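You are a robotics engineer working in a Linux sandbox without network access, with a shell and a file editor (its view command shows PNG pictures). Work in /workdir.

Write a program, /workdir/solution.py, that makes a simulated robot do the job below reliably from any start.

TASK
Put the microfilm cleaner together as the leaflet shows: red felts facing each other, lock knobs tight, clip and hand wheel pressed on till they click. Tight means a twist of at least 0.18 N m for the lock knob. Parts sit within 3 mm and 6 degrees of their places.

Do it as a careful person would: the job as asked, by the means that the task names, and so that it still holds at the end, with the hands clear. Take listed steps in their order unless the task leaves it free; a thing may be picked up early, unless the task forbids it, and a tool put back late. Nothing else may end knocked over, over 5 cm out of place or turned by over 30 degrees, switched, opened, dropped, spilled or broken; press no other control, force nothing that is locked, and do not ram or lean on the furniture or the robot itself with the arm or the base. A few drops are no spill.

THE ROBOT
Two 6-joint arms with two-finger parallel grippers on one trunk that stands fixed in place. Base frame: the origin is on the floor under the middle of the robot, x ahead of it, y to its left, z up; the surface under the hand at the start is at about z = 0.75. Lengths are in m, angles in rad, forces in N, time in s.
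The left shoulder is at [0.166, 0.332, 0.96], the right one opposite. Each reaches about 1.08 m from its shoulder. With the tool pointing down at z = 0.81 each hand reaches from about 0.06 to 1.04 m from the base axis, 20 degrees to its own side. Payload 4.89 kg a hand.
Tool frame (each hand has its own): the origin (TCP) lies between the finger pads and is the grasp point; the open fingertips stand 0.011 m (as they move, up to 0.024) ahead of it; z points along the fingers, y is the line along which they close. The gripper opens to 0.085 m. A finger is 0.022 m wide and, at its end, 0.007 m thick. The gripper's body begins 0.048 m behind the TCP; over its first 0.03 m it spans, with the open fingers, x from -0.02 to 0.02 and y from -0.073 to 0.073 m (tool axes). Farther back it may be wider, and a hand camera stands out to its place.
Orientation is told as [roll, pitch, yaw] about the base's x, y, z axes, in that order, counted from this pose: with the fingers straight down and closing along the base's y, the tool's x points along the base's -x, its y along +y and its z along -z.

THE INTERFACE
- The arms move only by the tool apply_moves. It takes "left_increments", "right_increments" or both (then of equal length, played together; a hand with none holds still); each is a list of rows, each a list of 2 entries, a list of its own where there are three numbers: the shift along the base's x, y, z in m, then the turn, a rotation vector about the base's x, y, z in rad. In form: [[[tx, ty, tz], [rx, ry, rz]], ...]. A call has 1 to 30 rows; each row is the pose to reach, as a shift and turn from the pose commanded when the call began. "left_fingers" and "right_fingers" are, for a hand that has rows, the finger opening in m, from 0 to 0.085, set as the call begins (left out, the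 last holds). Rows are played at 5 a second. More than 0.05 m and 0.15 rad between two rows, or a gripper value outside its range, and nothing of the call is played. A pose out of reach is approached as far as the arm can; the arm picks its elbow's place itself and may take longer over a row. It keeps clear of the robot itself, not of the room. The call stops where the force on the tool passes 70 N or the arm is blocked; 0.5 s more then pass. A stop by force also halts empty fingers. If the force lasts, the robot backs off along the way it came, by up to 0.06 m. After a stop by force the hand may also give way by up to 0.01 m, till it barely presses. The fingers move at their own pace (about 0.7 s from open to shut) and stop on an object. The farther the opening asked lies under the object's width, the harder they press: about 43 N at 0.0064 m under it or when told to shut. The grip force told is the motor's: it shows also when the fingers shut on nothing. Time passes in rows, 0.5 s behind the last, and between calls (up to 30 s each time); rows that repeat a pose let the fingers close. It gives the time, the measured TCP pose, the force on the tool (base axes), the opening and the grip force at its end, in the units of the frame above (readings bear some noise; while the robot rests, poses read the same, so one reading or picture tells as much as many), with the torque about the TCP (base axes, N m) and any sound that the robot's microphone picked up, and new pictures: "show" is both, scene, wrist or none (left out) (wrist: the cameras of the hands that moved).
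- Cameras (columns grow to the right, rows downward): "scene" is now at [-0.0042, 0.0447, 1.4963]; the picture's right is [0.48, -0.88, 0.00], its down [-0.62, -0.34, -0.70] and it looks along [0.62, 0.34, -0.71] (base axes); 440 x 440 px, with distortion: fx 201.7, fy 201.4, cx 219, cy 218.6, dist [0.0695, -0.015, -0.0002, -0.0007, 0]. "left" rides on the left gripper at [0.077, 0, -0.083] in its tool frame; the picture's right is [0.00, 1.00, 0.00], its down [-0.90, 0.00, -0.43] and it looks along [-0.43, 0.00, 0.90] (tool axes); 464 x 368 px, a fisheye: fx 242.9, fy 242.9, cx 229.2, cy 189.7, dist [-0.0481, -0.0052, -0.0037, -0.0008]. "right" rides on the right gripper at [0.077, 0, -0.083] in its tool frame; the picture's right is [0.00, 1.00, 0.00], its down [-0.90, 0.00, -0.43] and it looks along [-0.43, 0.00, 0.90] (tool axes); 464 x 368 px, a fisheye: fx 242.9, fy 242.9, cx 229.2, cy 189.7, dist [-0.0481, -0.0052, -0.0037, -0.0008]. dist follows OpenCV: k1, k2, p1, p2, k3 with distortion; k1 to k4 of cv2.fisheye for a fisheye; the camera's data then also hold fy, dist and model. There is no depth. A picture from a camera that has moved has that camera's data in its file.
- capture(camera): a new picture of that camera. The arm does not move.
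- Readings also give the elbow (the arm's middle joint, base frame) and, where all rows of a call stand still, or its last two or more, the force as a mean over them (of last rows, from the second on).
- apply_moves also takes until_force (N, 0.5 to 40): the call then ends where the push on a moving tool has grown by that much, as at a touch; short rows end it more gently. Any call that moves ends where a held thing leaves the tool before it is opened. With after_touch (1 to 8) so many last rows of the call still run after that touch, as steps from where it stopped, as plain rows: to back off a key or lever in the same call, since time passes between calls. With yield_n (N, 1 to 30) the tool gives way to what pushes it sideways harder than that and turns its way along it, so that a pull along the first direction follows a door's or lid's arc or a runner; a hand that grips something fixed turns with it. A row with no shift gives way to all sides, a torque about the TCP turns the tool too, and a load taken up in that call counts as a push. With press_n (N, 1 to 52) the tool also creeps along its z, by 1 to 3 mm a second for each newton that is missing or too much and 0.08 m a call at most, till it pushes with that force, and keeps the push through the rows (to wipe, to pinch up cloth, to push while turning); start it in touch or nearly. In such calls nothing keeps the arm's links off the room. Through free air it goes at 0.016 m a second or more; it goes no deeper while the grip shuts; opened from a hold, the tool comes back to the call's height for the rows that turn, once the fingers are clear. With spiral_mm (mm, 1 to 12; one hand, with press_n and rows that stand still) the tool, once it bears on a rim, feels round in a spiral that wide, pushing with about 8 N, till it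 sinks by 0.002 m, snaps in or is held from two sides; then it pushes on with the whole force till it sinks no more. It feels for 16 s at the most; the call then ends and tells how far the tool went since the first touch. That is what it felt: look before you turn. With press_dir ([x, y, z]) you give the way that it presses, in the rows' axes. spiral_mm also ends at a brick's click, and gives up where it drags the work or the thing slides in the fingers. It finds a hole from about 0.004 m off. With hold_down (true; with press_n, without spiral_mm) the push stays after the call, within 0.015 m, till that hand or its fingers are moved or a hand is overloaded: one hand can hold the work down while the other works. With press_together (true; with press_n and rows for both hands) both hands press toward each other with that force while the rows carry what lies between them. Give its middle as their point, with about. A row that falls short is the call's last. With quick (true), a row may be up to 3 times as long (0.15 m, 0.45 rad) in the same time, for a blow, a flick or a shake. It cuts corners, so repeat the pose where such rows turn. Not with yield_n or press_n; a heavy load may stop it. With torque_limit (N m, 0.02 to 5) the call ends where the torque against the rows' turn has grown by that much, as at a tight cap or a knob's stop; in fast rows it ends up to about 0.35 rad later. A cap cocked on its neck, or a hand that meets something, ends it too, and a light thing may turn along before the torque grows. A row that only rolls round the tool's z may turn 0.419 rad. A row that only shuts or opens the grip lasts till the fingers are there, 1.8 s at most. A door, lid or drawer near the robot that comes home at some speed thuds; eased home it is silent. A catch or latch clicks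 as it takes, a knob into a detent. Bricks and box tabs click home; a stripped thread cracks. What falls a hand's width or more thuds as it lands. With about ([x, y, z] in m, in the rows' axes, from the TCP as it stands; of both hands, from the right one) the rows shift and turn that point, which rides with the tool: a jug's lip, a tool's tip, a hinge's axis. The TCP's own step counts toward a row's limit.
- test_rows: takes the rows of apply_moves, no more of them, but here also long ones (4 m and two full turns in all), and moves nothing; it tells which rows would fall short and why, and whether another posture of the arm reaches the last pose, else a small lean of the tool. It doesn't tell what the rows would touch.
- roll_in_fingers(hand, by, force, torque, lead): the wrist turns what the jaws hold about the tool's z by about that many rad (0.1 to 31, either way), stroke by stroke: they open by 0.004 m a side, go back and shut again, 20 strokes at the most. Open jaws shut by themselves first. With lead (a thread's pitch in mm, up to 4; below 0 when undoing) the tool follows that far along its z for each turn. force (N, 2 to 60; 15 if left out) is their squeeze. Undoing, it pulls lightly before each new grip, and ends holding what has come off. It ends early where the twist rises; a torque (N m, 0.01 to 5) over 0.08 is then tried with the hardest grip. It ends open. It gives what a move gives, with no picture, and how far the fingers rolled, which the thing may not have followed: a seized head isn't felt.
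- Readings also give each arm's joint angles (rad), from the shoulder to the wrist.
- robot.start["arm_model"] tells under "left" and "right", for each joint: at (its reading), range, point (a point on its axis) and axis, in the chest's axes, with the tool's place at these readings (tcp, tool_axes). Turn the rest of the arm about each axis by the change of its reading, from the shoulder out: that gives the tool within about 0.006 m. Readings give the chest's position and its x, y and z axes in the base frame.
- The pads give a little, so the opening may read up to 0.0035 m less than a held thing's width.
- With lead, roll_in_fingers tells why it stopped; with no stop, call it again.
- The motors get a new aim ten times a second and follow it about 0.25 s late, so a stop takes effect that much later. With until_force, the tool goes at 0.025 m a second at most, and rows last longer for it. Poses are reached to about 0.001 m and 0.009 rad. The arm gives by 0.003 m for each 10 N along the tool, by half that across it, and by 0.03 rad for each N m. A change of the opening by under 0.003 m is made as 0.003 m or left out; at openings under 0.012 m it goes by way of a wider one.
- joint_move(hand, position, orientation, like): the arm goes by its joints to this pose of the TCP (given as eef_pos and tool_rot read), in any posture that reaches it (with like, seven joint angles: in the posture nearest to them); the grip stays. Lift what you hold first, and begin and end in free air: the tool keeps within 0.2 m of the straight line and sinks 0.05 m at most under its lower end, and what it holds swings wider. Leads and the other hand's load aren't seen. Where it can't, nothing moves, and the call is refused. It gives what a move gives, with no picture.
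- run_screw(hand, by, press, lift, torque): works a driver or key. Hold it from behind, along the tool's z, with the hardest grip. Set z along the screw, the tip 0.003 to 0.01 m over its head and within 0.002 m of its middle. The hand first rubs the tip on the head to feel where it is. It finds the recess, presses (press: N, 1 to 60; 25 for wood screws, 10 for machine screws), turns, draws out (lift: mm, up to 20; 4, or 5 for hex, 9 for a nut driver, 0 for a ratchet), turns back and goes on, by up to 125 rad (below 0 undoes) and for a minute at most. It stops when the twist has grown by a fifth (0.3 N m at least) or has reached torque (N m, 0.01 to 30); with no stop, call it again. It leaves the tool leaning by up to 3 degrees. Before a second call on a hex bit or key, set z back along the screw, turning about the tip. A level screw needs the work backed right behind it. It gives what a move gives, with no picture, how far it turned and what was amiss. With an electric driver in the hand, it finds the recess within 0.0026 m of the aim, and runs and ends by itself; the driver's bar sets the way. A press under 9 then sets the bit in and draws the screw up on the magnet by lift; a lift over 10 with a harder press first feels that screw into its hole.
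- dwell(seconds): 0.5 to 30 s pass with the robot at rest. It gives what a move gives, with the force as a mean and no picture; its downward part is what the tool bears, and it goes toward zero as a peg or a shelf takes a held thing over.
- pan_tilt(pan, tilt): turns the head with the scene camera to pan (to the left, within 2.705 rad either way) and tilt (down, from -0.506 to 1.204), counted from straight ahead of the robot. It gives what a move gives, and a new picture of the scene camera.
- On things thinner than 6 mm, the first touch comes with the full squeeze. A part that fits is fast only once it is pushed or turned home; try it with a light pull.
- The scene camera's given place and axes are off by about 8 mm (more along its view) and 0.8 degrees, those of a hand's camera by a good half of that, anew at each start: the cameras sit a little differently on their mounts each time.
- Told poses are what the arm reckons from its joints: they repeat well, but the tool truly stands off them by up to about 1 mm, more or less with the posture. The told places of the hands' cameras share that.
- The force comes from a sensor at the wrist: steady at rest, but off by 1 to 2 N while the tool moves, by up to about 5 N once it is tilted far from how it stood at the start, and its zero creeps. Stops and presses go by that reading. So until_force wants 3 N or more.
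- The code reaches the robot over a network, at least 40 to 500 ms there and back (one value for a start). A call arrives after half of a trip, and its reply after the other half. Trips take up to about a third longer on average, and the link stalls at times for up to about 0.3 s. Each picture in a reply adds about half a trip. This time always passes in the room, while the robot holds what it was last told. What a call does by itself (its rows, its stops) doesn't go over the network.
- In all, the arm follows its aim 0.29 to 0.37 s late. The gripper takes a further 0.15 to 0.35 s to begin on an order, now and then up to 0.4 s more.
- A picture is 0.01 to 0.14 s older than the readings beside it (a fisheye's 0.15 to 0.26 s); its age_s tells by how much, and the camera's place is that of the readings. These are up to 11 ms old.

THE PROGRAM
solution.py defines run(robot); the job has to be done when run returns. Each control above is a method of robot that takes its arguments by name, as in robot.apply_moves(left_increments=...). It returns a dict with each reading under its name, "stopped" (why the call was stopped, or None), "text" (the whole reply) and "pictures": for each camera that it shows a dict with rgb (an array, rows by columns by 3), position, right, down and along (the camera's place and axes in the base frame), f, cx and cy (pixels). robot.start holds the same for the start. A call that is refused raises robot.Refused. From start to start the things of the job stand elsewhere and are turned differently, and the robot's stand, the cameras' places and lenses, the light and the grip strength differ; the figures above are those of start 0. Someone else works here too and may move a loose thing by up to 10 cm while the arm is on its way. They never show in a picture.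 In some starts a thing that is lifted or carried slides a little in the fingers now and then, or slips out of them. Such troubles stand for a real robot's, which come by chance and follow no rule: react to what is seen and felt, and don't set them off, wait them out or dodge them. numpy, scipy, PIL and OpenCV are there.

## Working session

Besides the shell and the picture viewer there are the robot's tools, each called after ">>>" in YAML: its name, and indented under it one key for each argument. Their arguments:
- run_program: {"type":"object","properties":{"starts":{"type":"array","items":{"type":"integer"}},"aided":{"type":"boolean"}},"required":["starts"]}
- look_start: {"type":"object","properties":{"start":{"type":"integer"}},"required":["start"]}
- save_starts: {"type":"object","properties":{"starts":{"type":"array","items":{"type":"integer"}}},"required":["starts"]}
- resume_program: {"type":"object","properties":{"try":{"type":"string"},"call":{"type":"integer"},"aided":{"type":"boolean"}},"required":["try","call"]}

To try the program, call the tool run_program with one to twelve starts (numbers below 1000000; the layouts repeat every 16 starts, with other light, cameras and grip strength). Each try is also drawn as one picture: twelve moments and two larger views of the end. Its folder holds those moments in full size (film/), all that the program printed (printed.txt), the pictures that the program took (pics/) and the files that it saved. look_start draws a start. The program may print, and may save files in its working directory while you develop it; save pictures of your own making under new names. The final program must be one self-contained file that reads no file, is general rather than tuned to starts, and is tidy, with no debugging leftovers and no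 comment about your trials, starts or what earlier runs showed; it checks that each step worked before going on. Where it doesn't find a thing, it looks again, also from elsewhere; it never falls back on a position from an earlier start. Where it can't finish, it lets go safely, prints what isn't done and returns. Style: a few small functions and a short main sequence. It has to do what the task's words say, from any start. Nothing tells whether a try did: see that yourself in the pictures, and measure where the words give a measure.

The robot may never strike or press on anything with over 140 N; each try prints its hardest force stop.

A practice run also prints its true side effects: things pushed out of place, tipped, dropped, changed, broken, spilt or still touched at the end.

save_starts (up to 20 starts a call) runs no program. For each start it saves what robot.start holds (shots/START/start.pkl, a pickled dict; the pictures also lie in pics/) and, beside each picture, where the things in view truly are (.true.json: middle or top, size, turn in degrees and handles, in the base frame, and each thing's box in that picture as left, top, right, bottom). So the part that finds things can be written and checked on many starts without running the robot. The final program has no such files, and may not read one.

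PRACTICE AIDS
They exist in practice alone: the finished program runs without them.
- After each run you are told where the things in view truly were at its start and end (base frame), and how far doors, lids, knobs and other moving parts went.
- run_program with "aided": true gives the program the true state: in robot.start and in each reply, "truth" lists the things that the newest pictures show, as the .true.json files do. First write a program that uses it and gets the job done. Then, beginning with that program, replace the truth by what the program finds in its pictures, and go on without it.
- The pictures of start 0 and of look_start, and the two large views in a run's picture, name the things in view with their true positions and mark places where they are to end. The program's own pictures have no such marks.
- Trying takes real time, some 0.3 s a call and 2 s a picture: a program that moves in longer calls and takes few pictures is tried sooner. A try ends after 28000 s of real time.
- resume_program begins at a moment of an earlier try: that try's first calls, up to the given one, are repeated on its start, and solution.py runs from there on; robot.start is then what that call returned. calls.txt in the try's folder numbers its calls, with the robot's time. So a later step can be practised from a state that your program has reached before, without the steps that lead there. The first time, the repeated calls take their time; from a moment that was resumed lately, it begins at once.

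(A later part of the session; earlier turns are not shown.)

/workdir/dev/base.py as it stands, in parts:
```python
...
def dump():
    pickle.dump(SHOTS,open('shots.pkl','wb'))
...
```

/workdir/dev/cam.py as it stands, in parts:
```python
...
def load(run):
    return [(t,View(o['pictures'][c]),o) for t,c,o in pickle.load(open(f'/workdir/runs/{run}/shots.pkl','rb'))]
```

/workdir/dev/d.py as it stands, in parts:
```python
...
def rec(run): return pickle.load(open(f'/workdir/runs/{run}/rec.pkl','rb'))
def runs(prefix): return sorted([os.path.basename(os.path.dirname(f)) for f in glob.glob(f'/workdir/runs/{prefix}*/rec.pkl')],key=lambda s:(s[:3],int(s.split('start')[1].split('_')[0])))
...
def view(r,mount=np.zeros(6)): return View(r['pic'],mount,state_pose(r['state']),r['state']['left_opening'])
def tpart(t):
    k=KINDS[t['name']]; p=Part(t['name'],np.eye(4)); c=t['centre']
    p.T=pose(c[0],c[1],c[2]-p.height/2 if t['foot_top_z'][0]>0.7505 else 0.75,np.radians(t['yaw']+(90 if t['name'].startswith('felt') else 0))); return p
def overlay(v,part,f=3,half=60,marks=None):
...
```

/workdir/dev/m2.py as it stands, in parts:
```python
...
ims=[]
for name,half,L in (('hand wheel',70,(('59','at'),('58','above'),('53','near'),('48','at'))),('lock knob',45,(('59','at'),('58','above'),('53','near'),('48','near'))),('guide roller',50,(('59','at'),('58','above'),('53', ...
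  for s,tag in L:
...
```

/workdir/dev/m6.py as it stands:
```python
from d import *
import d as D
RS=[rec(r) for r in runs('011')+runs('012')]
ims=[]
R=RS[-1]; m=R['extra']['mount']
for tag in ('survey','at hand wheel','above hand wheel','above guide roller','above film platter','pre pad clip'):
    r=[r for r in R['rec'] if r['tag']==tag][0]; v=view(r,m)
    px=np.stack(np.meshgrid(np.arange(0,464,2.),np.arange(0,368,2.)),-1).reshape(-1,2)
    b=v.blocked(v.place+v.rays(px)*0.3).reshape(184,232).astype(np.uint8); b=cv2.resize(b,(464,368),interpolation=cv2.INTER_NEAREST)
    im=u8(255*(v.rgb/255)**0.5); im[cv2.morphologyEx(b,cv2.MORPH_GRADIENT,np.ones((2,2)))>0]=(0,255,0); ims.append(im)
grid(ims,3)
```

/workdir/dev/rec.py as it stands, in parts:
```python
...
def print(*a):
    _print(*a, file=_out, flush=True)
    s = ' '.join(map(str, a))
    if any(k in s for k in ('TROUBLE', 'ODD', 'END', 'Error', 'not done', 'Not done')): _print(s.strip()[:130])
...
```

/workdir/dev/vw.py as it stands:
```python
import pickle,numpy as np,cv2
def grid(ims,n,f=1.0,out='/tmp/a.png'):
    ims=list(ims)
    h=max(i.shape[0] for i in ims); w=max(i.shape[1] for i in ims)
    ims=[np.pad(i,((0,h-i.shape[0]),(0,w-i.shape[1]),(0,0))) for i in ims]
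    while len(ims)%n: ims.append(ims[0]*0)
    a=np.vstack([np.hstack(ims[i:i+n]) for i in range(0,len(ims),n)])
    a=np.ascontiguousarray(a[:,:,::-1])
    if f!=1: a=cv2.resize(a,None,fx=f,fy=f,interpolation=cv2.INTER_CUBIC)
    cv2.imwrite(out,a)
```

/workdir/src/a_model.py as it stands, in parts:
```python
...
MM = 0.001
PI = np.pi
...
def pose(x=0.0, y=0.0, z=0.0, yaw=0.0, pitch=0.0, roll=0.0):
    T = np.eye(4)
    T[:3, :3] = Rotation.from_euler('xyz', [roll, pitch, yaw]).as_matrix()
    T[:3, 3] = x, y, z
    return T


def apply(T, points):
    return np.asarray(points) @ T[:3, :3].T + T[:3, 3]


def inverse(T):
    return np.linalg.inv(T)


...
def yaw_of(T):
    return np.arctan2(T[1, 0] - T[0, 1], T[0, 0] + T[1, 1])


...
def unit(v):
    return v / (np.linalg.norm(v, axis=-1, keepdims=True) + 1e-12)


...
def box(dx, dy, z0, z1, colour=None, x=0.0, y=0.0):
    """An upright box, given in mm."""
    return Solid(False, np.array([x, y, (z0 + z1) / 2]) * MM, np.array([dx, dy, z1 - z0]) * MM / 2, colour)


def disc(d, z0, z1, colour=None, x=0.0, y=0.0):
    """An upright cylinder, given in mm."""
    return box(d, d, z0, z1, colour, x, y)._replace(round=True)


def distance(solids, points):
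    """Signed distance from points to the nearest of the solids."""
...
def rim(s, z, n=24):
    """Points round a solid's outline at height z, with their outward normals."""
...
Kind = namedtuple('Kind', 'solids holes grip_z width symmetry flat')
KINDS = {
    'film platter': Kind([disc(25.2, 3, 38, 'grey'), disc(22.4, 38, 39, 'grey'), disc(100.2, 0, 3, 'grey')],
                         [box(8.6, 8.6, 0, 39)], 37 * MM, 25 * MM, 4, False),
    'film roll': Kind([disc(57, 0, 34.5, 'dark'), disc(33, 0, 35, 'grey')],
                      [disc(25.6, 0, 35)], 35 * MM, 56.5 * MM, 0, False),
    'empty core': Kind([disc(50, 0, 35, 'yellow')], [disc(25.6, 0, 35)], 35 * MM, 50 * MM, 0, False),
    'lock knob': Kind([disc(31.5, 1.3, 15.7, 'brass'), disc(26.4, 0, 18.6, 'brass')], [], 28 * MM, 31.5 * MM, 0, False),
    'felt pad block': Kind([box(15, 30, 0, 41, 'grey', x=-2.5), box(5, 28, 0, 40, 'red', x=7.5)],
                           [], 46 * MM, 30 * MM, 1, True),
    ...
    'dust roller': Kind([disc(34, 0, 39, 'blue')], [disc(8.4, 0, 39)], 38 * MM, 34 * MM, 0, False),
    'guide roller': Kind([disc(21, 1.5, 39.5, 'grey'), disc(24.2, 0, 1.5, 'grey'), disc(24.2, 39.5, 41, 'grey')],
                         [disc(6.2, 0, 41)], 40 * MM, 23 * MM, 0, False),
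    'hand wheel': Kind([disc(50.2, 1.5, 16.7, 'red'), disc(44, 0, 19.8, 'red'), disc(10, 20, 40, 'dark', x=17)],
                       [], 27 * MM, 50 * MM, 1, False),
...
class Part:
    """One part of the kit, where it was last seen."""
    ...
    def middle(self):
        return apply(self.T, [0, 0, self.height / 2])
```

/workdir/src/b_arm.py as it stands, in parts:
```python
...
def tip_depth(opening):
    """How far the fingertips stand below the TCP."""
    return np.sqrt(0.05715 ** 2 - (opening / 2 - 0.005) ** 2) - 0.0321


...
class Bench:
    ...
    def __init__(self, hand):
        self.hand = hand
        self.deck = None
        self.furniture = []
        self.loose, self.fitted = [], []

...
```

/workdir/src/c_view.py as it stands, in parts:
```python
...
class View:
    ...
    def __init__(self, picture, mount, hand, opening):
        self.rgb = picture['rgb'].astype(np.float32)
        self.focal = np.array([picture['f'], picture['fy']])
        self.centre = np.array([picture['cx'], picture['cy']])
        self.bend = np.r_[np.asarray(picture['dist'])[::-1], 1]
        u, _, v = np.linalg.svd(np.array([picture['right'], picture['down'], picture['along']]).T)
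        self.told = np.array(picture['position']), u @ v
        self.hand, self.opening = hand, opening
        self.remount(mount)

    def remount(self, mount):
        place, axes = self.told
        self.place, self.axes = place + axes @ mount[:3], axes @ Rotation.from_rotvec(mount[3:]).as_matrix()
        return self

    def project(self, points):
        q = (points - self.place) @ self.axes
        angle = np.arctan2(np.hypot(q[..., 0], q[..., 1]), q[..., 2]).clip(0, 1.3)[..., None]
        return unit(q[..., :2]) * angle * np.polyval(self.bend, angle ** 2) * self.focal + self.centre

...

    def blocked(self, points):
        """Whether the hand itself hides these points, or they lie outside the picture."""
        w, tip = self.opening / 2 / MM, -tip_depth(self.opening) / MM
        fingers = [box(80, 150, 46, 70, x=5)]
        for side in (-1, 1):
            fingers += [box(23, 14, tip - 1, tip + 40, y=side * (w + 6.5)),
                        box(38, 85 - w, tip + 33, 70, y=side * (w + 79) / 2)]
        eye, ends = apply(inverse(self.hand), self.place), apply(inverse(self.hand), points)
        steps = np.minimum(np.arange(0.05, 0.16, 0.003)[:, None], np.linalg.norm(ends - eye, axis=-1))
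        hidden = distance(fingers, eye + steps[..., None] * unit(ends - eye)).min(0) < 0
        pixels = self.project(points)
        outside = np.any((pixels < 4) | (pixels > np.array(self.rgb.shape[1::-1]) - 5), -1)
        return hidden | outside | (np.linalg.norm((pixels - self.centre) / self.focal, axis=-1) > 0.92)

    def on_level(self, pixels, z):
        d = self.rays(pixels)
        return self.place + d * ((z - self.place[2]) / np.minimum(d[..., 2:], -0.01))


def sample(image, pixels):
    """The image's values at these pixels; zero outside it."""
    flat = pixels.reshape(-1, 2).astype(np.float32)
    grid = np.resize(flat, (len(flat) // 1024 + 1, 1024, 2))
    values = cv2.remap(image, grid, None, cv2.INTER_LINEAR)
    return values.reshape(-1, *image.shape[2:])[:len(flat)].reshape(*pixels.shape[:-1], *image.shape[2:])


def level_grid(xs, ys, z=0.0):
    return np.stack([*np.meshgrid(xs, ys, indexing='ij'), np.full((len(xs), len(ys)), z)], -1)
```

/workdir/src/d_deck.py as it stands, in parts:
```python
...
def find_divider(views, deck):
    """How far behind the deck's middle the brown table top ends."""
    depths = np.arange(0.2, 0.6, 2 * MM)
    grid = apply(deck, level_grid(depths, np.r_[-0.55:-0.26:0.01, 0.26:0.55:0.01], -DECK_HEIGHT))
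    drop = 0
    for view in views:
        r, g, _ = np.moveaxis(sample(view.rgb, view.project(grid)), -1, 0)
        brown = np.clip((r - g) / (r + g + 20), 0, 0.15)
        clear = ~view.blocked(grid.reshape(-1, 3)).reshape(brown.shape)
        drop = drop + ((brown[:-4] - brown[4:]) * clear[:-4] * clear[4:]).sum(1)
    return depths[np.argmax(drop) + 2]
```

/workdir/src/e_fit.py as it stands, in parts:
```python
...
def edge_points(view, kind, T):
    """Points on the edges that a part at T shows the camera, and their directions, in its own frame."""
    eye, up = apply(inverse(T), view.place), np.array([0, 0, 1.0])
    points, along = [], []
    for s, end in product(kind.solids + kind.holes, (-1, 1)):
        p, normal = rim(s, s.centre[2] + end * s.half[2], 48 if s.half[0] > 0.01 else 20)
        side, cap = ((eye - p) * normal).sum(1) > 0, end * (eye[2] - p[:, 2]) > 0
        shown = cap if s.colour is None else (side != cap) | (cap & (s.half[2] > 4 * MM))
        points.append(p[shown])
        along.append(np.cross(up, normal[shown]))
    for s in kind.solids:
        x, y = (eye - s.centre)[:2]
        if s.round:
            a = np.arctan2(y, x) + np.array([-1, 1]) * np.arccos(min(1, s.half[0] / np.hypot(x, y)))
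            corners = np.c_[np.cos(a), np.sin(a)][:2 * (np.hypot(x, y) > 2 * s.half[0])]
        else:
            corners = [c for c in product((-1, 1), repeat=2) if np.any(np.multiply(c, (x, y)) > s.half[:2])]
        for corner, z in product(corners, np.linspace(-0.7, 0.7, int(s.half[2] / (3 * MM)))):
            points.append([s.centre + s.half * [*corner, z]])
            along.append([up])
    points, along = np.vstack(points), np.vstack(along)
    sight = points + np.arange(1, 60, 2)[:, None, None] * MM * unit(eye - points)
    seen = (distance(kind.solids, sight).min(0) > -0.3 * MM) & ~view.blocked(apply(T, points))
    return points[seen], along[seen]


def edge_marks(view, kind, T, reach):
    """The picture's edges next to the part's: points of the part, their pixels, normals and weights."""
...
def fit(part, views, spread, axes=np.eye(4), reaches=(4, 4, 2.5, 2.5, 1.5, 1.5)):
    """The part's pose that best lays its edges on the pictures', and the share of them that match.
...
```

View /tmp/a.png

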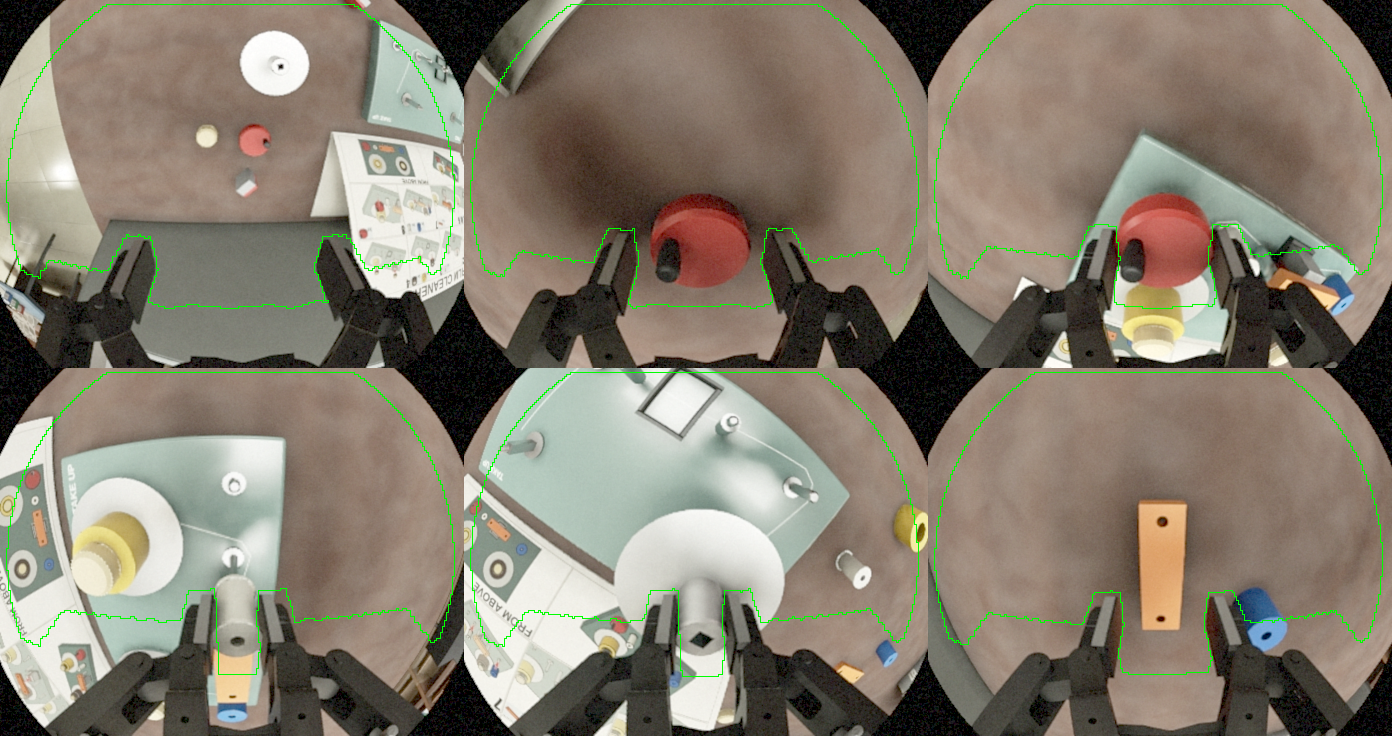

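```bash
cd /workdir && python3 - <<'E'
s=open('src/c_view.py').read()
old=s[s.index("    def blocked"):s.index("    def on_level")]
s=s.replace(old,'''    def open_view(self, opening):
        """One at the pixels that show the room, zero at the rim and where the hand itself shows."""
        w, tip = opening / 2 / MM, -tip_depth(opening) / MM
        hand = [box(60, 150, 62, 80)]
        for side in (-1, 1):
            hand += [box(23, 9, tip - 1, tip + 38, y=side * (w + 3.7)),
                     box(30, 17, tip + 18, tip + 40, y=side * (w + 12)),
                     box(40, 80 - w, tip + 43, 75, y=side * (w + 74) / 2)]
        mask = np.zeros(self.rgb.shape[:2], np.float32)
        cv2.circle(mask[3:-3, 3:-3], (self.centre - 3).astype(int), int(0.92 * self.focal[0]), 1, -1)
        for s in hand:
            corners = s.centre + s.half * list(product((-1, 1), repeat=3))
            cv2.fillConvexPoly(mask, cv2.convexHull(self.project(apply(self.hand, corners)).round().astype(np.int32)), 0)
        return mask

    def blocked(self, points):
        return sample(self.clear, self.project(points)) < 0.99

''')
s=s.replace("""        self.hand, self.opening = hand, opening
        self.remount(mount)
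""","""        self.hand = hand
        self.clear = self.remount(mount).open_view(opening)
""")
open('src/c_view.py','w').write(s)
s=open('src/d_deck.py').read()
s=s.replace("~view.blocked(grid.reshape(-1, 3)).reshape(brown.shape)","~view.blocked(grid)")
open('src/d_deck.py','w').write(s)
s=open('src/e_fit.py').read()
s=s.replace("""        shown = cap if s.colour is None else (side != cap) | (cap & (s.half[2] > 4 * MM))
""","""        shown = cap if s.colour is None or s.half[2] < 0.6 * MM else (side != cap) | (cap & (s.half[2] > 4 * MM))
""")
open('src/e_fit.py','w').write(s)
E
python3 dev/m6.py
cat > dev/m7.py <<'E'
from d import *
from multiprocessing import Pool
RS=[rec(r) for r in runs('011')+runs('012')]
MOD={'hand wheel':(lambda a:Kind([disc(a[0],a[1],a[2],'red'),disc(a[3],1,a[4],'red'),disc(a[5],a[4],a[7],'dark',x=a[6])],[],0,0,1,0),[50.2,1.5,16.7,44,19.8,9,16,40]),
 'lock knob':(lambda a:Kind([disc(a[0],a[1],a[2],'b'),disc(a[3],2,a[4],'b')],[],0,0,0,0),[31.2,1.3,15.7,26.8,18.4]),
 'guide roller':(lambda a:Kind([disc(a[0],1,40,'g'),disc(a[1],a[2]-1,a[2],'g'),disc(a[3],a[4]-1,a[4],'g')],[disc(a[5],0,a[4])],0,0,0,0),[20,24,1,24,41,6.2]),
 'felt pad block':(lambda a:Kind([box(a[0],a[1],0,a[2],'g',x=-10+a[0]/2),box(20-a[0],a[3],a[5],a[4],'r',x=a[0]/2)],[],0,0,1,1),[15,30,41,28,40,0.5]),
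 'film platter':(lambda a:Kind([disc(a[0],3,a[1],'g'),disc(a[2],a[3]-1,a[3],'g'),disc(a[4],a[5]-1,a[5],'g')],[box(a[6],a[6],0,a[3])],0,0,4,0),[25.2,38,22.4,39,100.2,3,8.6])}
def work(name):
    mk,a=MOD[name]; a=np.array(a,float); S=[]
    for R in RS:
        m=R['extra']['mount']
        for r in R['rec']:
            if r.get('name')!=name or r['tag'].split()[0] not in('pre','at','lifted','above','near'): continue
            p=Part(name,r['prior']); ts=[t for t in r['truth'] if t['name']==name]
            if not ts: continue
            t=min(ts,key=lambda t:np.linalg.norm(p.middle()-t['centre']))
            if t['tilt']>0 or np.linalg.norm(p.middle()-t['centre'])>0.004: continue
            p.T=pose(*t['centre'][:2],t['foot_top_z'][0],yaw_of(tpart(t).T)); S.append((view(r,m),p))
    S=S[::max(1,len(S)//36)]
    for it in range(3):
        k=mk(a); marks=[]
        for v,p in S:
            p.kind=k; p.T,_=fit(p,[v],np.array([.0003,.0003,.0001,0.004,0,0]),reaches=(2,1.5))
        def score(a):
            k=mk(a); tot=n=0
            for v,p in S:
                pts,pix,nm,w=edge_marks(v,k,p.T,1.5); miss=((v.project(apply(p.T,pts))-pix)*nm).sum(1); tot+=(w*np.exp(-miss**2/0.8)).sum(); n+=len(w)
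            return tot/n
        for i in range(len(a)):
            ds=np.array([-.6,-.3,0,.3,.6]); sc=[score(a+np.eye(len(a))[i]*d) for d in ds]; a[i]+=ds[np.argmax(sc)]
        print(name,len(S),a,round(max(sc),3),flush=True)
Pool(2).map(work,list(MOD))
E
time python3 dev/m7.py
```

```text
lock knob 39 [31.8  0.7 15.4 26.5 18.7] 0.551
lock knob 39 [32.1  0.7 15.4 26.2 18.7] 0.647
hand wheel 43 [50.5  1.8 16.7 44.6 20.4  8.4 16.  40. ] 0.548
lock knob 39 [32.1  0.7 15.4 26.2 18.7] 0.666
guide roller 30 [20.  24.3  1.3 24.3 41.3  6.2] 0.608
hand wheel 43 [50.5  1.8 16.7 45.2 20.1  8.4 16.  40.3] 0.626
guide roller 30 [20.  24.6  1.6 24.  41.3  6.2] 0.647
guide roller 30 [20.  24.6  2.2 24.  41.3  6.2] 0.674
hand wheel 43 [50.5  2.1 16.7 45.8 19.8  8.1 16.  40.3] 0.668
felt pad block 41 [15.6 30.3 40.4 28.3 40.3  1.1] 0.65
felt pad block 41 [15.6 30.3 40.4 28.3 40.3  0.8] 0.705
film platter 43 [ 25.2  38.   22.7  39.3 100.8   3.    8.3] 0.651
felt pad block 41 [15.6 30.3 40.4 28.3 40.3  0.8] 0.723
film platter 43 [ 25.2  38.   22.7  39.3 100.8   3.    8.3] 0.686
film platter 43 [ 25.2  38.   22.7  39.3 100.8   3.    8.3] 0.693
real	0m36.693s
user	0m53.342s
sys	0m9.065s
```

View /tmp/a.png

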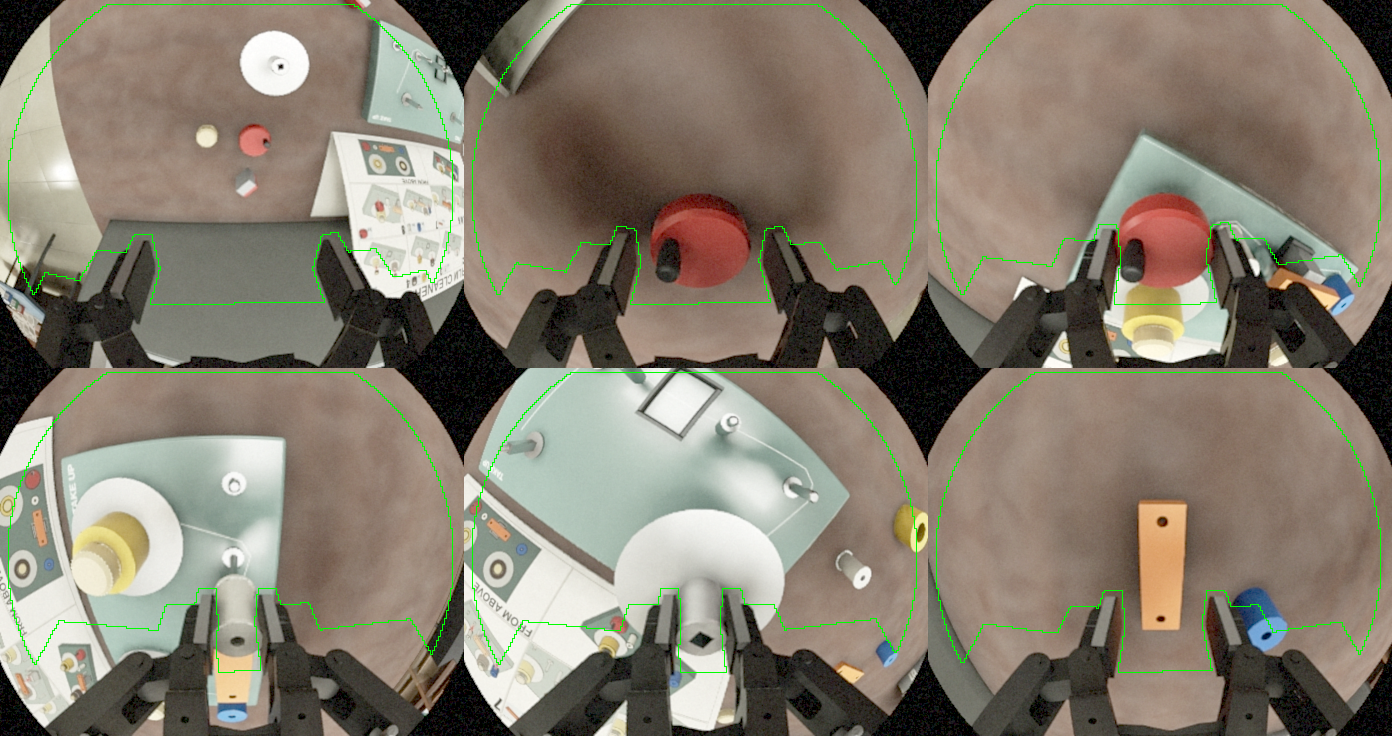

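```bash
cd /workdir && python3 - <<'E'
s=open('src/c_view.py').read()
old=s[s.index("        hand = [box(60"):s.index("        mask = np.zeros")]
s=s.replace(old,'''        hand = [box(60, 50, 66, 80)]
        for side in (-1, 1):
            hand += [box(23, 9, tip - 1, tip + 38, y=side * (w + 3.7)),
                     box(24, 14, tip + 20, tip + 40, y=side * (w + 12)),
                     box(40, 34, tip + 44, 80, y=side * (w + 10)),
                     box(26, 50 - w / 2, tip + 55, 85, y=side * (w / 4 + 50))]
''')
open('src/c_view.py','w').write(s)
s=open('src/a_model.py').read()
s=s.replace("[disc(25.2, 3, 38, 'grey'), disc(22.4, 38, 39, 'grey'), disc(100.2, 0, 3, 'grey')]","[disc(25.2, 3, 38, 'grey'), disc(22.6, 38, 39, 'grey'), disc(100.6, 0, 3, 'grey')]").replace("box(8.6, 8.6, 0, 39)","box(8.3, 8.3, 0, 39)")
s=s.replace("[disc(31.5, 1.3, 15.7, 'brass'), disc(26.4, 0, 18.6, 'brass')]","[disc(32, 0.5, 15.3, 'brass'), disc(26.2, 0, 18.5, 'brass')]")
s=s.replace("[disc(21, 1.5, 39.5, 'grey'), disc(24.2, 0, 1.5, 'grey'), disc(24.2, 39.5, 41, 'grey')]","[disc(20, 1.5, 40, 'grey'), disc(24.4, 0.5, 1.5, 'grey'), disc(24, 40, 41, 'grey')]")
s=s.replace("[disc(50.2, 1.5, 16.7, 'red'), disc(44, 0, 19.8, 'red'), disc(10, 20, 40, 'dark', x=17)]","[disc(50.4, 1.8, 16.6, 'red'), disc(45, 0, 19.8, 'red'), disc(8.5, 19.8, 40, 'dark', x=16)]")
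s=s.replace("[box(15, 30, 0, 41, 'grey', x=-2.5), box(5, 28, 0, 40, 'red', x=7.5)]","[box(15.6, 30.2, 0, 40.3, 'grey', x=-2.2), box(4.4, 28.3, 0.6, 40, 'red', x=7.8)]")
open('src/a_model.py','w').write(s)
E
python3 dev/m6.py; python3 dev/m5.py "film platter,lock knob,felt pad block,guide roller,hand wheel" | grep -v diff
```

```text
 platter table 28 mean [ 0.1  0.1  0.9 -0.  -0.1] sd [0.6 0.4 0.5 0.  0.4] max [1.8 1.1 1.9 0.  1.3] m 0.71
 platter shut  28 mean [ 0.3  0.1 -0.1 -0.2 -0.2] sd [0.6 0.5 0.5 0.2 0.5] max [1.8 1.1 1.3 0.9 1.5] m 0.74
 platter prior 24 mean [ 0.2 -0.1  1.   0.  -0.1] sd [0.6 0.4 0.9 0.1 1.2] max [1.5 0.9 3.8 0.2 4.8] m 0.71
 platter abs   24 mean [ 0.5 -0.   0.3 -0.3 -0.1] sd [0.6 0.6 0.6 0.2 0.6] max [1.5 1.2 1.3 0.6 1.4] m 0.71
ock knob table 18 mean [0.  0.2 0.3 0.  0. ] sd [0.8 0.6 0.5 0.  0. ] max [1.5 1.2 1.2 0.  0. ] m 0.69
ock knob shut  18 mean [ 0.7  0.1 -0.4 -0.1  0. ] sd [0.6 0.7 0.6 0.4 0. ] max [2.  1.6 1.5 0.9 0. ] m 0.72
ock knob prior 13 mean [-0.2  0.1  0.5  0.   0. ] sd [0.4 0.5 0.5 0.1 0. ] max [0.7 1.  1.2 0.2 0. ] m 0.73
ock knob abs   13 mean [-0.4  0.1  0.7  0.7  0. ] sd [0.3 0.5 0.6 0.3 0. ] max [1.  1.  1.6 1.1 0. ] m 0.73
ad block table 21 mean [-0.   0.   0.5  0.   0.1] sd [0.5 0.4 0.5 0.  0.5] max [1.  0.9 1.6 0.  0.9] m 0.7
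ad block shut  20 mean [ 0.2 -0.1 -0.3 -0.  -0.2] sd [0.8 0.3 0.8 1.2 0.7] max [2.2 0.6 2.  3.3 1.7] m 0.71
ad block prior 11 mean [ 0.1 -0.   0.4 -0.1  0. ] sd [0.7 0.4 0.5 0.1 0.5] max [1.3 0.6 1.5 0.3 1.1] m 0.74
ad block abs   11 mean [-0.  -0.   0.2 -0.   0.2] sd [0.4 0.5 0.8 1.4 0.3] max [0.9 0.7 1.7 4.2 0.8] m 0.74
e roller table  6 mean [-0.  -0.   1.1  0.   0. ] sd [0.7 0.4 0.4 0.  0. ] max [1.3 0.6 1.8 0.  0. ] m 0.64
e roller shut   6 mean [-0.3  0.2  0.9 -0.8  0. ] sd [0.4 0.5 0.9 0.6 0. ] max [0.8 0.9 1.9 1.8 0. ] m 0.66
e roller prior  6 mean [-0.3 -0.3  0.8  0.1  0. ] sd [0.4 0.4 0.6 0.3 0. ] max [0.8 0.7 1.6 0.4 0. ] m 0.66
e roller abs    6 mean [ 0.4 -0.3 -0.1  1.7  0. ] sd [0.5 0.4 0.7 0.3 0. ] max [1.2 0.7 1.  2.4 0. ] m 0.66
nd wheel table 10 mean [-0.6  0.1  0.5 -0.   0.4] sd [0.5 0.3 0.3 0.  0.9] max [1.2 0.6 1.3 0.  2.1] m 0.68
nd wheel shut  10 mean [-0.6 -0.   0.5 -1.   0.6] sd [0.6 0.3 0.4 0.4 1.2] max [1.7 0.7 1.3 1.4 2.1] m 0.7
nd wheel prior  6 mean [-0.4  0.   0.8 -0.   0.1] sd [0.6 0.2 0.5 0.1 0.8] max [1.4 0.5 1.5 0.2 1.1] m 0.79
nd wheel abs    6 mean [-0.   0.3 -0.  -1.2  1.5] sd [0.3 0.3 0.6 0.2 1.1] max [0.6 0.6 1.  1.6 3. ] m 0.79
```

View /tmp/a.png

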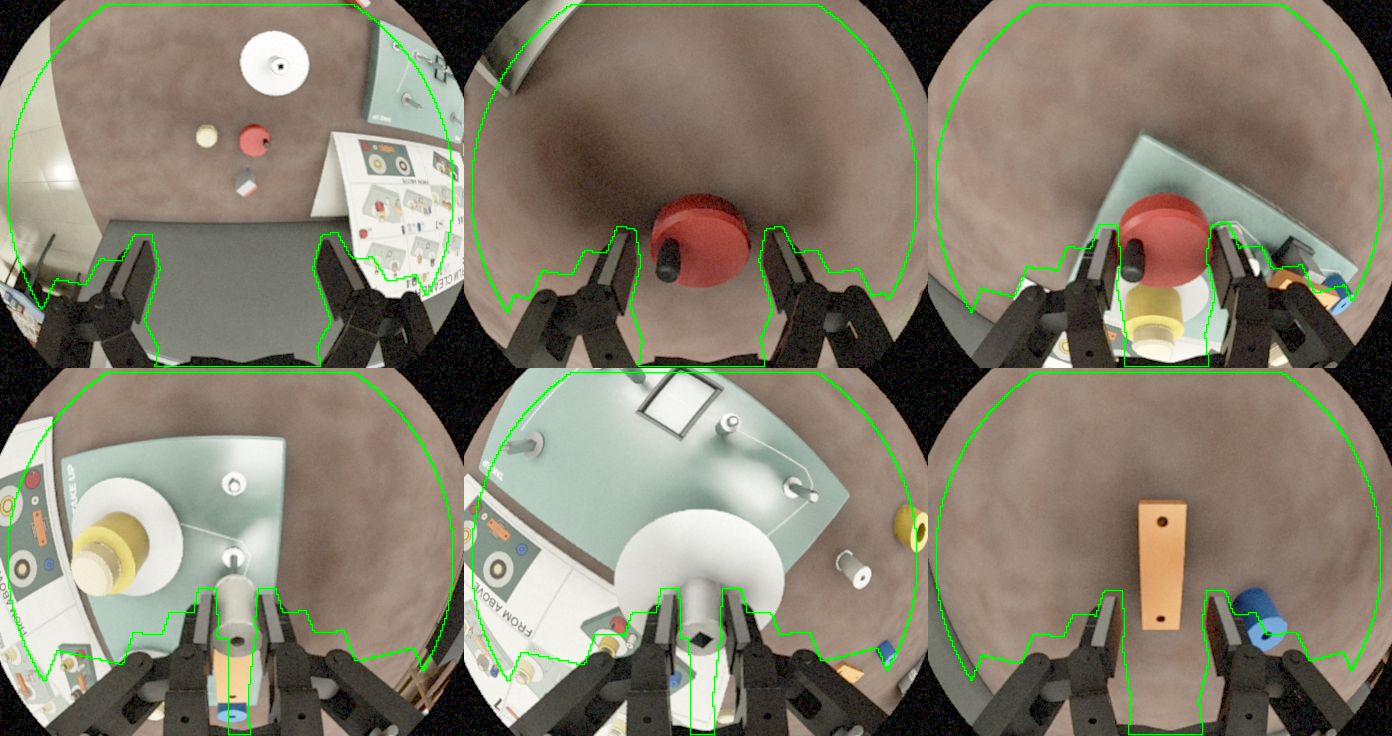

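```bash
cd /workdir && sed -i 's/hand = \[box(60, 50, 66, 80)\]/hand = [box(56, 50, 60, 80)]/' src/c_view.py && cat >> src/a_model.py <<'E'


def surface(kind):
    """Points spread over a part's outside: their places, normals, areas and colours."""
    rows = []
    for s in kind.solids:
        (a, b, c), n = s.half, np.clip(2 * s.half / (5 * MM), 1, 9).round().astype(int)
        across = [((np.arange(k) + 0.5) / k * 2 - 1) for k in np.maximum(n, [4, 4, 1])]
        for x, y, end in product(*across[:2], (-1, 1)):
            if not s.round or np.hypot(x, y) < 0.95:
                rows.append((s.centre + s.half * [x, y, end], [0, 0, end], 4 * a * b / len(across[0]) / len(across[1]), s))
        for z in across[2]:
            for p, normal in zip(*rim(s, s.centre[2] + z * c, 16)):
                length = PI * a / 8 if s.round else abs(normal @ [b, a, 0]) / 2
                rows.append((p, normal, length * 2 * c / n[2], s))
    points, normals, areas = (np.array([row[i] for row in rows], float) for i in range(3))
    outside = (distance(kind.solids, points + normals * 0.4 * MM) > 0) & (distance(kind.holes, points) > 0.1 * MM)
    return points[outside], normals[outside], areas[outside], np.array([row[3].colour for row in rows])[outside]
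E
cat > dev/c1.py <<'E'
from d import *
C=pickle.load(open('dev/cal010.pkl','rb'))
SURF={n:surface(k) for n,k in KINDS.items()}
print({n[-6:]:len(s[0]) for n,s in SURF.items()})
rows=[]
for ri,run in enumerate(runs('010')+runs('011')+runs('012')):
    R=rec(run); m,D=C[run] if run in C else (R['extra']['mount'],R['extra']['deck']); tabs=[]
    for r in R['rec']:
        tag=r['tag'].split()[0]
        if tag not in('survey','high','after','pre'): continue
        v=view(r,m); im=cv2.GaussianBlur(v.rgb,(0,0),0.7)
        G=apply(D,level_grid(np.arange(-.38,.31,.012),np.arange(-.66,.66,.012),-0.03).reshape(-1,3)); L=apply(inverse(D),G)
        ok=~v.blocked(G)&((np.abs(L[:,1])>.27)|(L[:,0]<-.14))
        ts=[t for t in r['truth'] if t['name'] in KINDS]
        for t in ts: ok&=np.linalg.norm(G[:,:2]-t['centre'][:2],axis=1)>0.09
        c=sample(im,v.project(G[ok])); tab=np.median(c,0); tabs.append((tag,tab))
        rows.append((ri,tag,'table','table',c[::4],tab))
        if tag=='survey':
            G=apply(D,level_grid(np.arange(-.08,.08,.007),np.arange(-.15,.15,.007)).reshape(-1,3)); G=G[~v.blocked(G)]
            if len(G): rows.append((ri,tag,'deck','deck',sample(im,v.project(G))[::3],tab))
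        for t in ts:
            if t['tilt']>0 or t['foot_top_z'][0]>0.751: continue
            p=tpart(t); P,N,A,K=SURF[p.name]; eye=apply(inverse(p.T),v.place); e=unit(eye-P)
            vis=((e*N).sum(1)>0.35)&(distance(p.kind.solids,P+np.arange(2,60,2)[:,None,None]*MM*e).min(0)>0)&~v.blocked(apply(p.T,P))
            P2=P*[.85,.85,1]
            for k in set(K): 
                if (vis&(K==k)).any(): rows.append((ri,tag,p.name,k,sample(im,v.project(apply(p.T,np.where(N[:,2:]>.5,P2,P)[vis&(K==k)]))),tab))
    if ri%3==0: print(run,[(t[0][0],*np.round(t[1]).astype(int).tolist()) for t in tabs[:9]])
pickle.dump(rows,open('/tmp/rows.pkl','wb'))
E
python3 dev/c1.py
cat > dev/c2.py <<'E'
from d import *
rows=pickle.load(open('/tmp/rows.pkl','rb'))
col={'table':(120,70,50),'deck':(0,160,160),'grey':(130,130,130),'dark':(0,0,0),'yellow':(230,210,0),'brass':(150,0,200),'red':(255,0,0),'orange':(255,140,0),'blue':(0,0,255)}
ims=[]
for norm in (0,1):
  for yax in (0,1):
    im=np.full((600,700,3),255,np.uint8); pts=[]
    for ri,tag,n,k,c,tab in rows:
        if tag=='pre': continue
        l=np.log(c+8); t=np.log(tab+8)
        if norm: l=l-t+np.log(np.array([80,60,52])+8)
        x=l[:,0]-l[:,1]; y=l[:,1]-l[:,2] if yax==0 else (l.mean(1)-4.3)/1.3
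        st=6 if k=='table' else 2
        pts+=[(a,b,k) for a,b in zip(x[::st],y[::st])]
    np.random.shuffle(pts)
    for a,b,k in pts: cv2.circle(im,(int(250+a*260),int((380 if yax==0 else 300)-b*220)),1,col[k],-1)
    for g in np.arange(-1,2,.25): cv2.line(im,(int(250+g*260),0),(int(250+g*260),600),(200,200,200) if g else (0,0,0)); y=int((380 if yax==0 else 300)-g*220); cv2.line(im,(0,y),(700,y),(200,200,200) if g else (0,0,0))
    ims.append(im)
grid(ims,2)
E
python3 dev/c2.py
```

```text
{'latter': 280, 'm roll': 232, 'y core': 192, 'k knob': 122, ' block': 288, 'd clip': 140, 'roller': 216, ' wheel': 284}
010_start16 [('s', 81, 64, 58), ('s', 104, 84, 76), ('s', 107, 86, 79), ('s', 101, 80, 73), ('s', 94, 74, 67)]
010_start19 [('s', 80, 57, 45), ('s', 78, 55, 43), ('s', 91, 65, 53), ('s', 99, 71, 57), ('s', 96, 69, 55)]
010_start22 [('s', 72, 58, 55), ('s', 70, 56, 53), ('s', 78, 63, 59), ('s', 76, 61, 57), ('s', 64, 51, 48)]
010_start25 [('s', 76, 56, 42), ('s', 87, 65, 49), ('s', 93, 70, 54), ('s', 87, 65, 50), ('s', 74, 54, 41)]
011_start32 [('s', 85, 66, 60), ('s', 99, 78, 72), ('s', 92, 72, 66), ('s', 96, 75, 69), ('s', 86, 67, 62), ('h', 80, 62, 57), ('p', 70, 53, 49), ('h', 89, 69, 64), ('p', 99, 79, 73)]
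012_start48 [('s', 65, 46, 39), ('s', 78, 56, 48), ('s', 76, 55, 47), ('s', 73, 53, 44), ('s', 53, 37, 30), ('h', 61, 43, 36), ('p', 65, 46, 39), ('h', 80, 59, 50), ('p', 77, 56, 49)]
012_start51 [('s', 92, 67, 60), ('s', 102, 75, 67), ('s', 108, 80, 72), ('s', 100, 73, 65), ('s', 87, 64, 58), ('h', 114, 85, 76), ('p', 99, 73, 65), ('h', 101, 75, 67), ('p', 111, 82, 73)]
012_start54 [('s', 68, 52, 43), ('s', 80, 62, 52), ('s', 77, 60, 50), ('s', 78, 60, 50), ('s', 70, 54, 45), ('h', 77, 60, 49), ('p', 72, 56, 47)]
012_start57 [('s', 80, 64, 52), ('s', 89, 72, 59), ('s', 87, 71, 59), ('s', 92, 74, 61), ('s', 85, 68, 56), ('h', 96, 77, 64), ('p', 89, 73, 60)]
```

View /tmp/a.png

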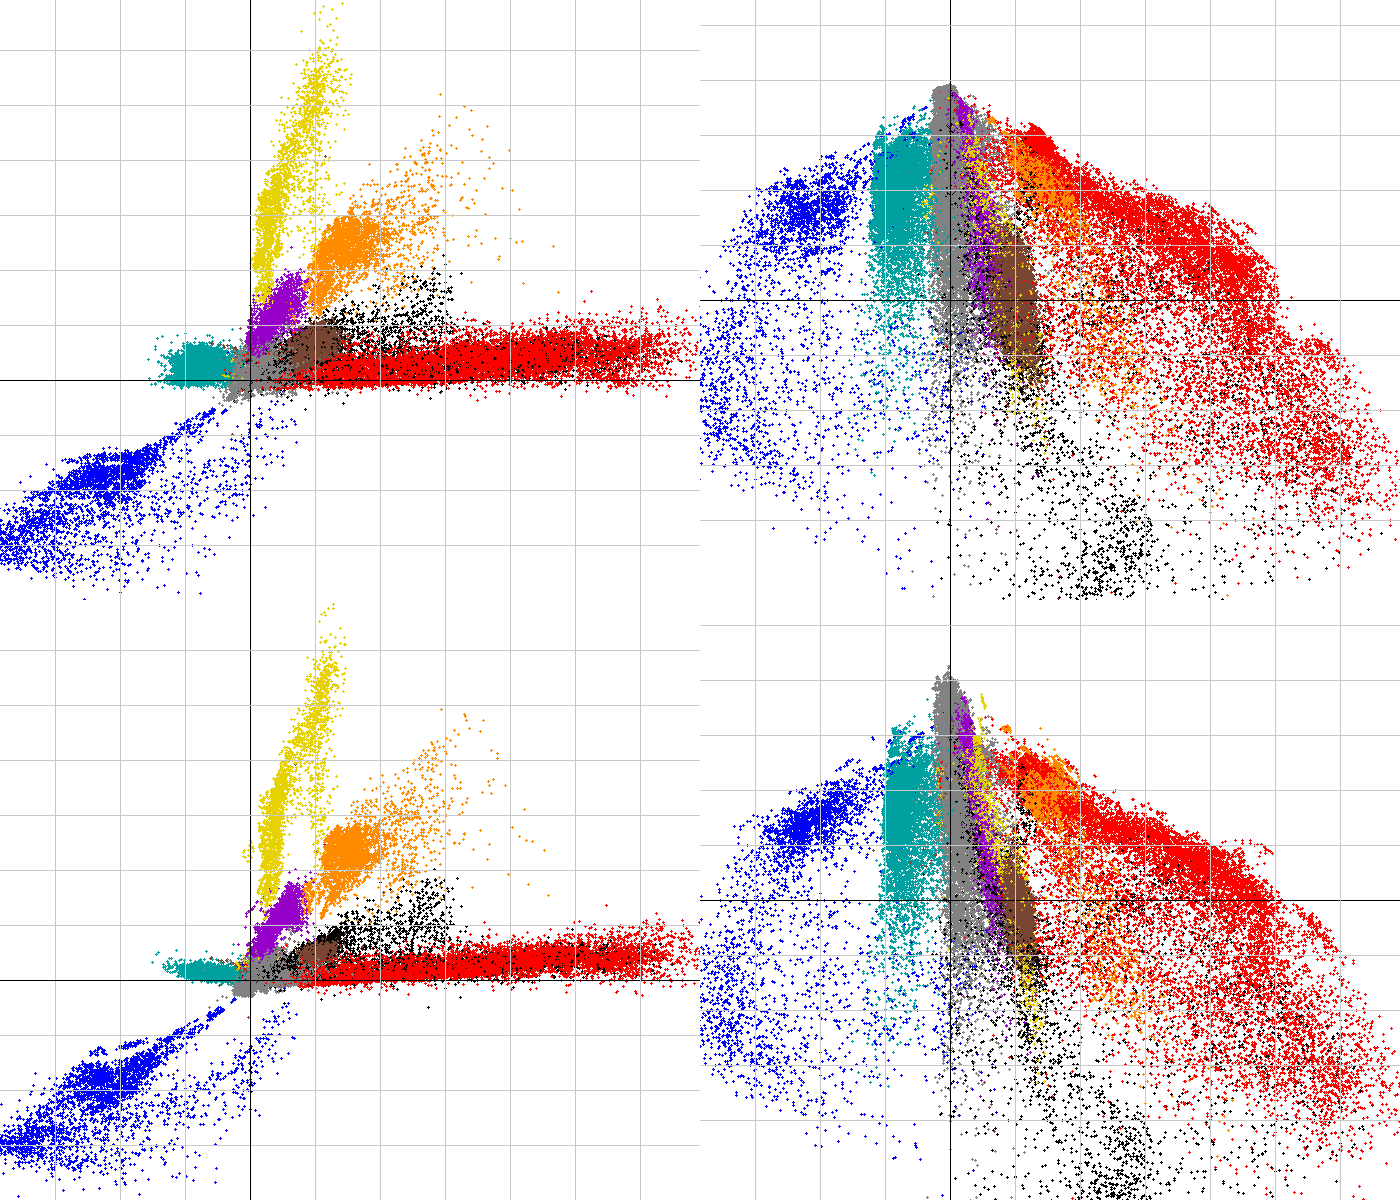

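```bash
cd /workdir && grep -c OTHER runs/012_*/log.txt | tr '\n' ' '; grep -B4 'no longer' runs/012_start5[135]/log.txt | cut -c1-170; cat > dev/c3.py <<'E'
from d import *
rows=pickle.load(open('/tmp/rows.pkl','rb'))
tabs={}
for ri,tag,n,k,c,tab in rows:
    if tag=='survey' and k=='table': tabs.setdefault(ri,[]).append(tab)
gain={ri:np.array([85,64,55])/np.median(t,0) for ri,t in tabs.items()}
gain={ri:g/np.exp(np.log(g).mean())**0.5 for ri,g in gain.items()}
print(np.array(list(gain.values())).min(0),np.array(list(gain.values())).max(0))
def feat(c):
    l=np.log(c+8); return np.stack([l[...,0]-l[...,1],l[...,1]-l[...,2],0.2*l.mean(-1)],-1)
def unfeat(f):
    g=f[2]/0.2-(f[0]-f[1])/3; return np.exp([g+f[0],g,g-f[1]])-8
X={}
for ri,tag,n,k,c,tab in rows:
    if k=='dark' and n=='hand wheel': continue
    X.setdefault(k,[]).append(feat(c*gain[ri]))
X={k:np.vstack(v) for k,v in X.items()}
for k,x in X.items():
    keep=np.ones(len(x),bool)
    for _ in range(5):
        m=x[keep].mean(0); u,s,vt=np.linalg.svd(x[keep][::3]-m,full_matrices=False); t=(x-m)@vt[0]; res=np.linalg.norm(x-m-t[:,None]*vt[0],axis=1); keep=res<np.percentile(res,88)
    a,b=np.percentile(t[keep],[4,96]); print(k,len(x),unfeat(m+a*vt[0]).round(),unfeat(m+b*vt[0]).round(),np.percentile(res,[50,80,95]).round(3))
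pickle.dump(X,open('/tmp/X.pkl','wb'))
E
python3 dev/c3.py
```

```text
runs/012_start48/log.txt:0 runs/012_start49/log.txt:0 runs/012_start50/log.txt:0 runs/012_start51/log.txt:8 runs/012_start52/log.txt:0 runs/012_start53/log.txt:0 runs/012_start54/log.txt:0 runs/012_start55/log.txt:0 runs/012_start56/log.txt:0 runs/012_start57/log.txt:0 runs/012_start58/log.txt:8 runs/012_start59/log.txt:0 runs/012_start51/log.txt-   lifted  m 0.33 fit-prior [ 4.4  0.5 -8.5] pitch 0.4 w 0.0326 | true-prior [-0.1 -4.1 -1.7] tilt 0 dyaw -5.7
runs/012_start51/log.txt-   ferry   m 0.28 fit-prior [ 0.9  0.1 -0.4] pitch 0.5 w 0.0326 | true-prior [ 0.1 -4.1 -0.9] tilt 16 dyaw -6.3
runs/012_start51/log.txt-felt pad block 462.7
runs/012_start51/log.txt-   high    m 0.97 fit-prior [ 2.1 -5.7  0. ] pitch -0.0 w 0.0488 | true-prior [ 1.7 -6.1 -0.5] tilt 0 dyaw 0.0
runs/012_start51/log.txt:   TROUBLE felt pad block it is no longer where it was seen 464.4 [ 147. -300.   96.]
--
runs/012_start53/log.txt-calibrated [-3.9  1.8 -5.   1.8  3.7  0.6] [0.6592 0.4    0.7797] 0.003 0.51
runs/012_start53/log.txt-film platter 54.9
runs/012_start53/log.txt-   high    m 0.72 fit-prior [-0.4  0.2  0.7] pitch 0.0 w 0.0436 | true-prior [-0.  -0.  -0.5] tilt 0 dyaw -2.1
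runs/012_start53/log.txt-   pre     m 0.06 fit-prior [ 2.2  0.6 -0. ] pitch -0.0 w 0.0436 | true-prior [28.  49.8 -1.4] tilt 0 dyaw 5.7
runs/012_start53/log.txt:   TROUBLE film platter it is no longer where it was seen 61.3 [138. 287.  43.]
--
runs/012_start55/log.txt-   done    m 0.82 fit-prior [ 0.  -0.1  0.9] pitch 0.0 w 0.0595 | true-prior [ 0.5  0.7 -0.1] tilt 0 dyaw 0.1
runs/012_start55/log.txt-film roll 117.6
runs/012_start55/log.txt-   high    m 0.92 fit-prior [-0.7 -0.8 -0. ] pitch 0.0 w 0.0749 | true-prior [ 0.  -0.  -0.5] tilt 0 dyaw 0.0
runs/012_start55/log.txt-   pre     m 0.01 fit-prior [-0.5 -0.7  0. ] pitch -0.0 w 0.0749 | true-prior [ 25.8 -70.1  -0.2] tilt 0 dyaw 0.0
runs/012_start55/log.txt:   TROUBLE film roll it is no longer where it was seen 123.3 [-189. -374.   41.]
[0.89 0.88 0.85] [1.13 1.11 1.13]
table 77807 [101.  80.  71.] [72. 52. 43.] [0.02 0.03 0.05]
deck 31836 [146. 166. 158.] [105. 136. 129.] [0.02 0.03 0.1 ]
grey 43117 [75. 71. 65.] [235. 237. 240.] [0.03 0.06 0.11]
yellow 6379 [245. 237. 155.] [123.  92.  16.] [0.04 0.08 0.17]
brass 10740 [111.  94.  61.] [240. 232. 204.] [0.03 0.04 0.08]
orange 8201 [252. 195. 129.] [164.  91.  35.] [0.05 0.1  0.25]
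red 29066 [201. 154. 152.] [103.  17.  14.] [0.05 0.1  0.17]
blue 7557 [135. 182. 237.] [ 8. 32. 80.] [0.07 0.16 0.4 ]
dark 4871 [178. 179. 173.] [16.  5.  2.] [0.04 0.09 0.18]
```

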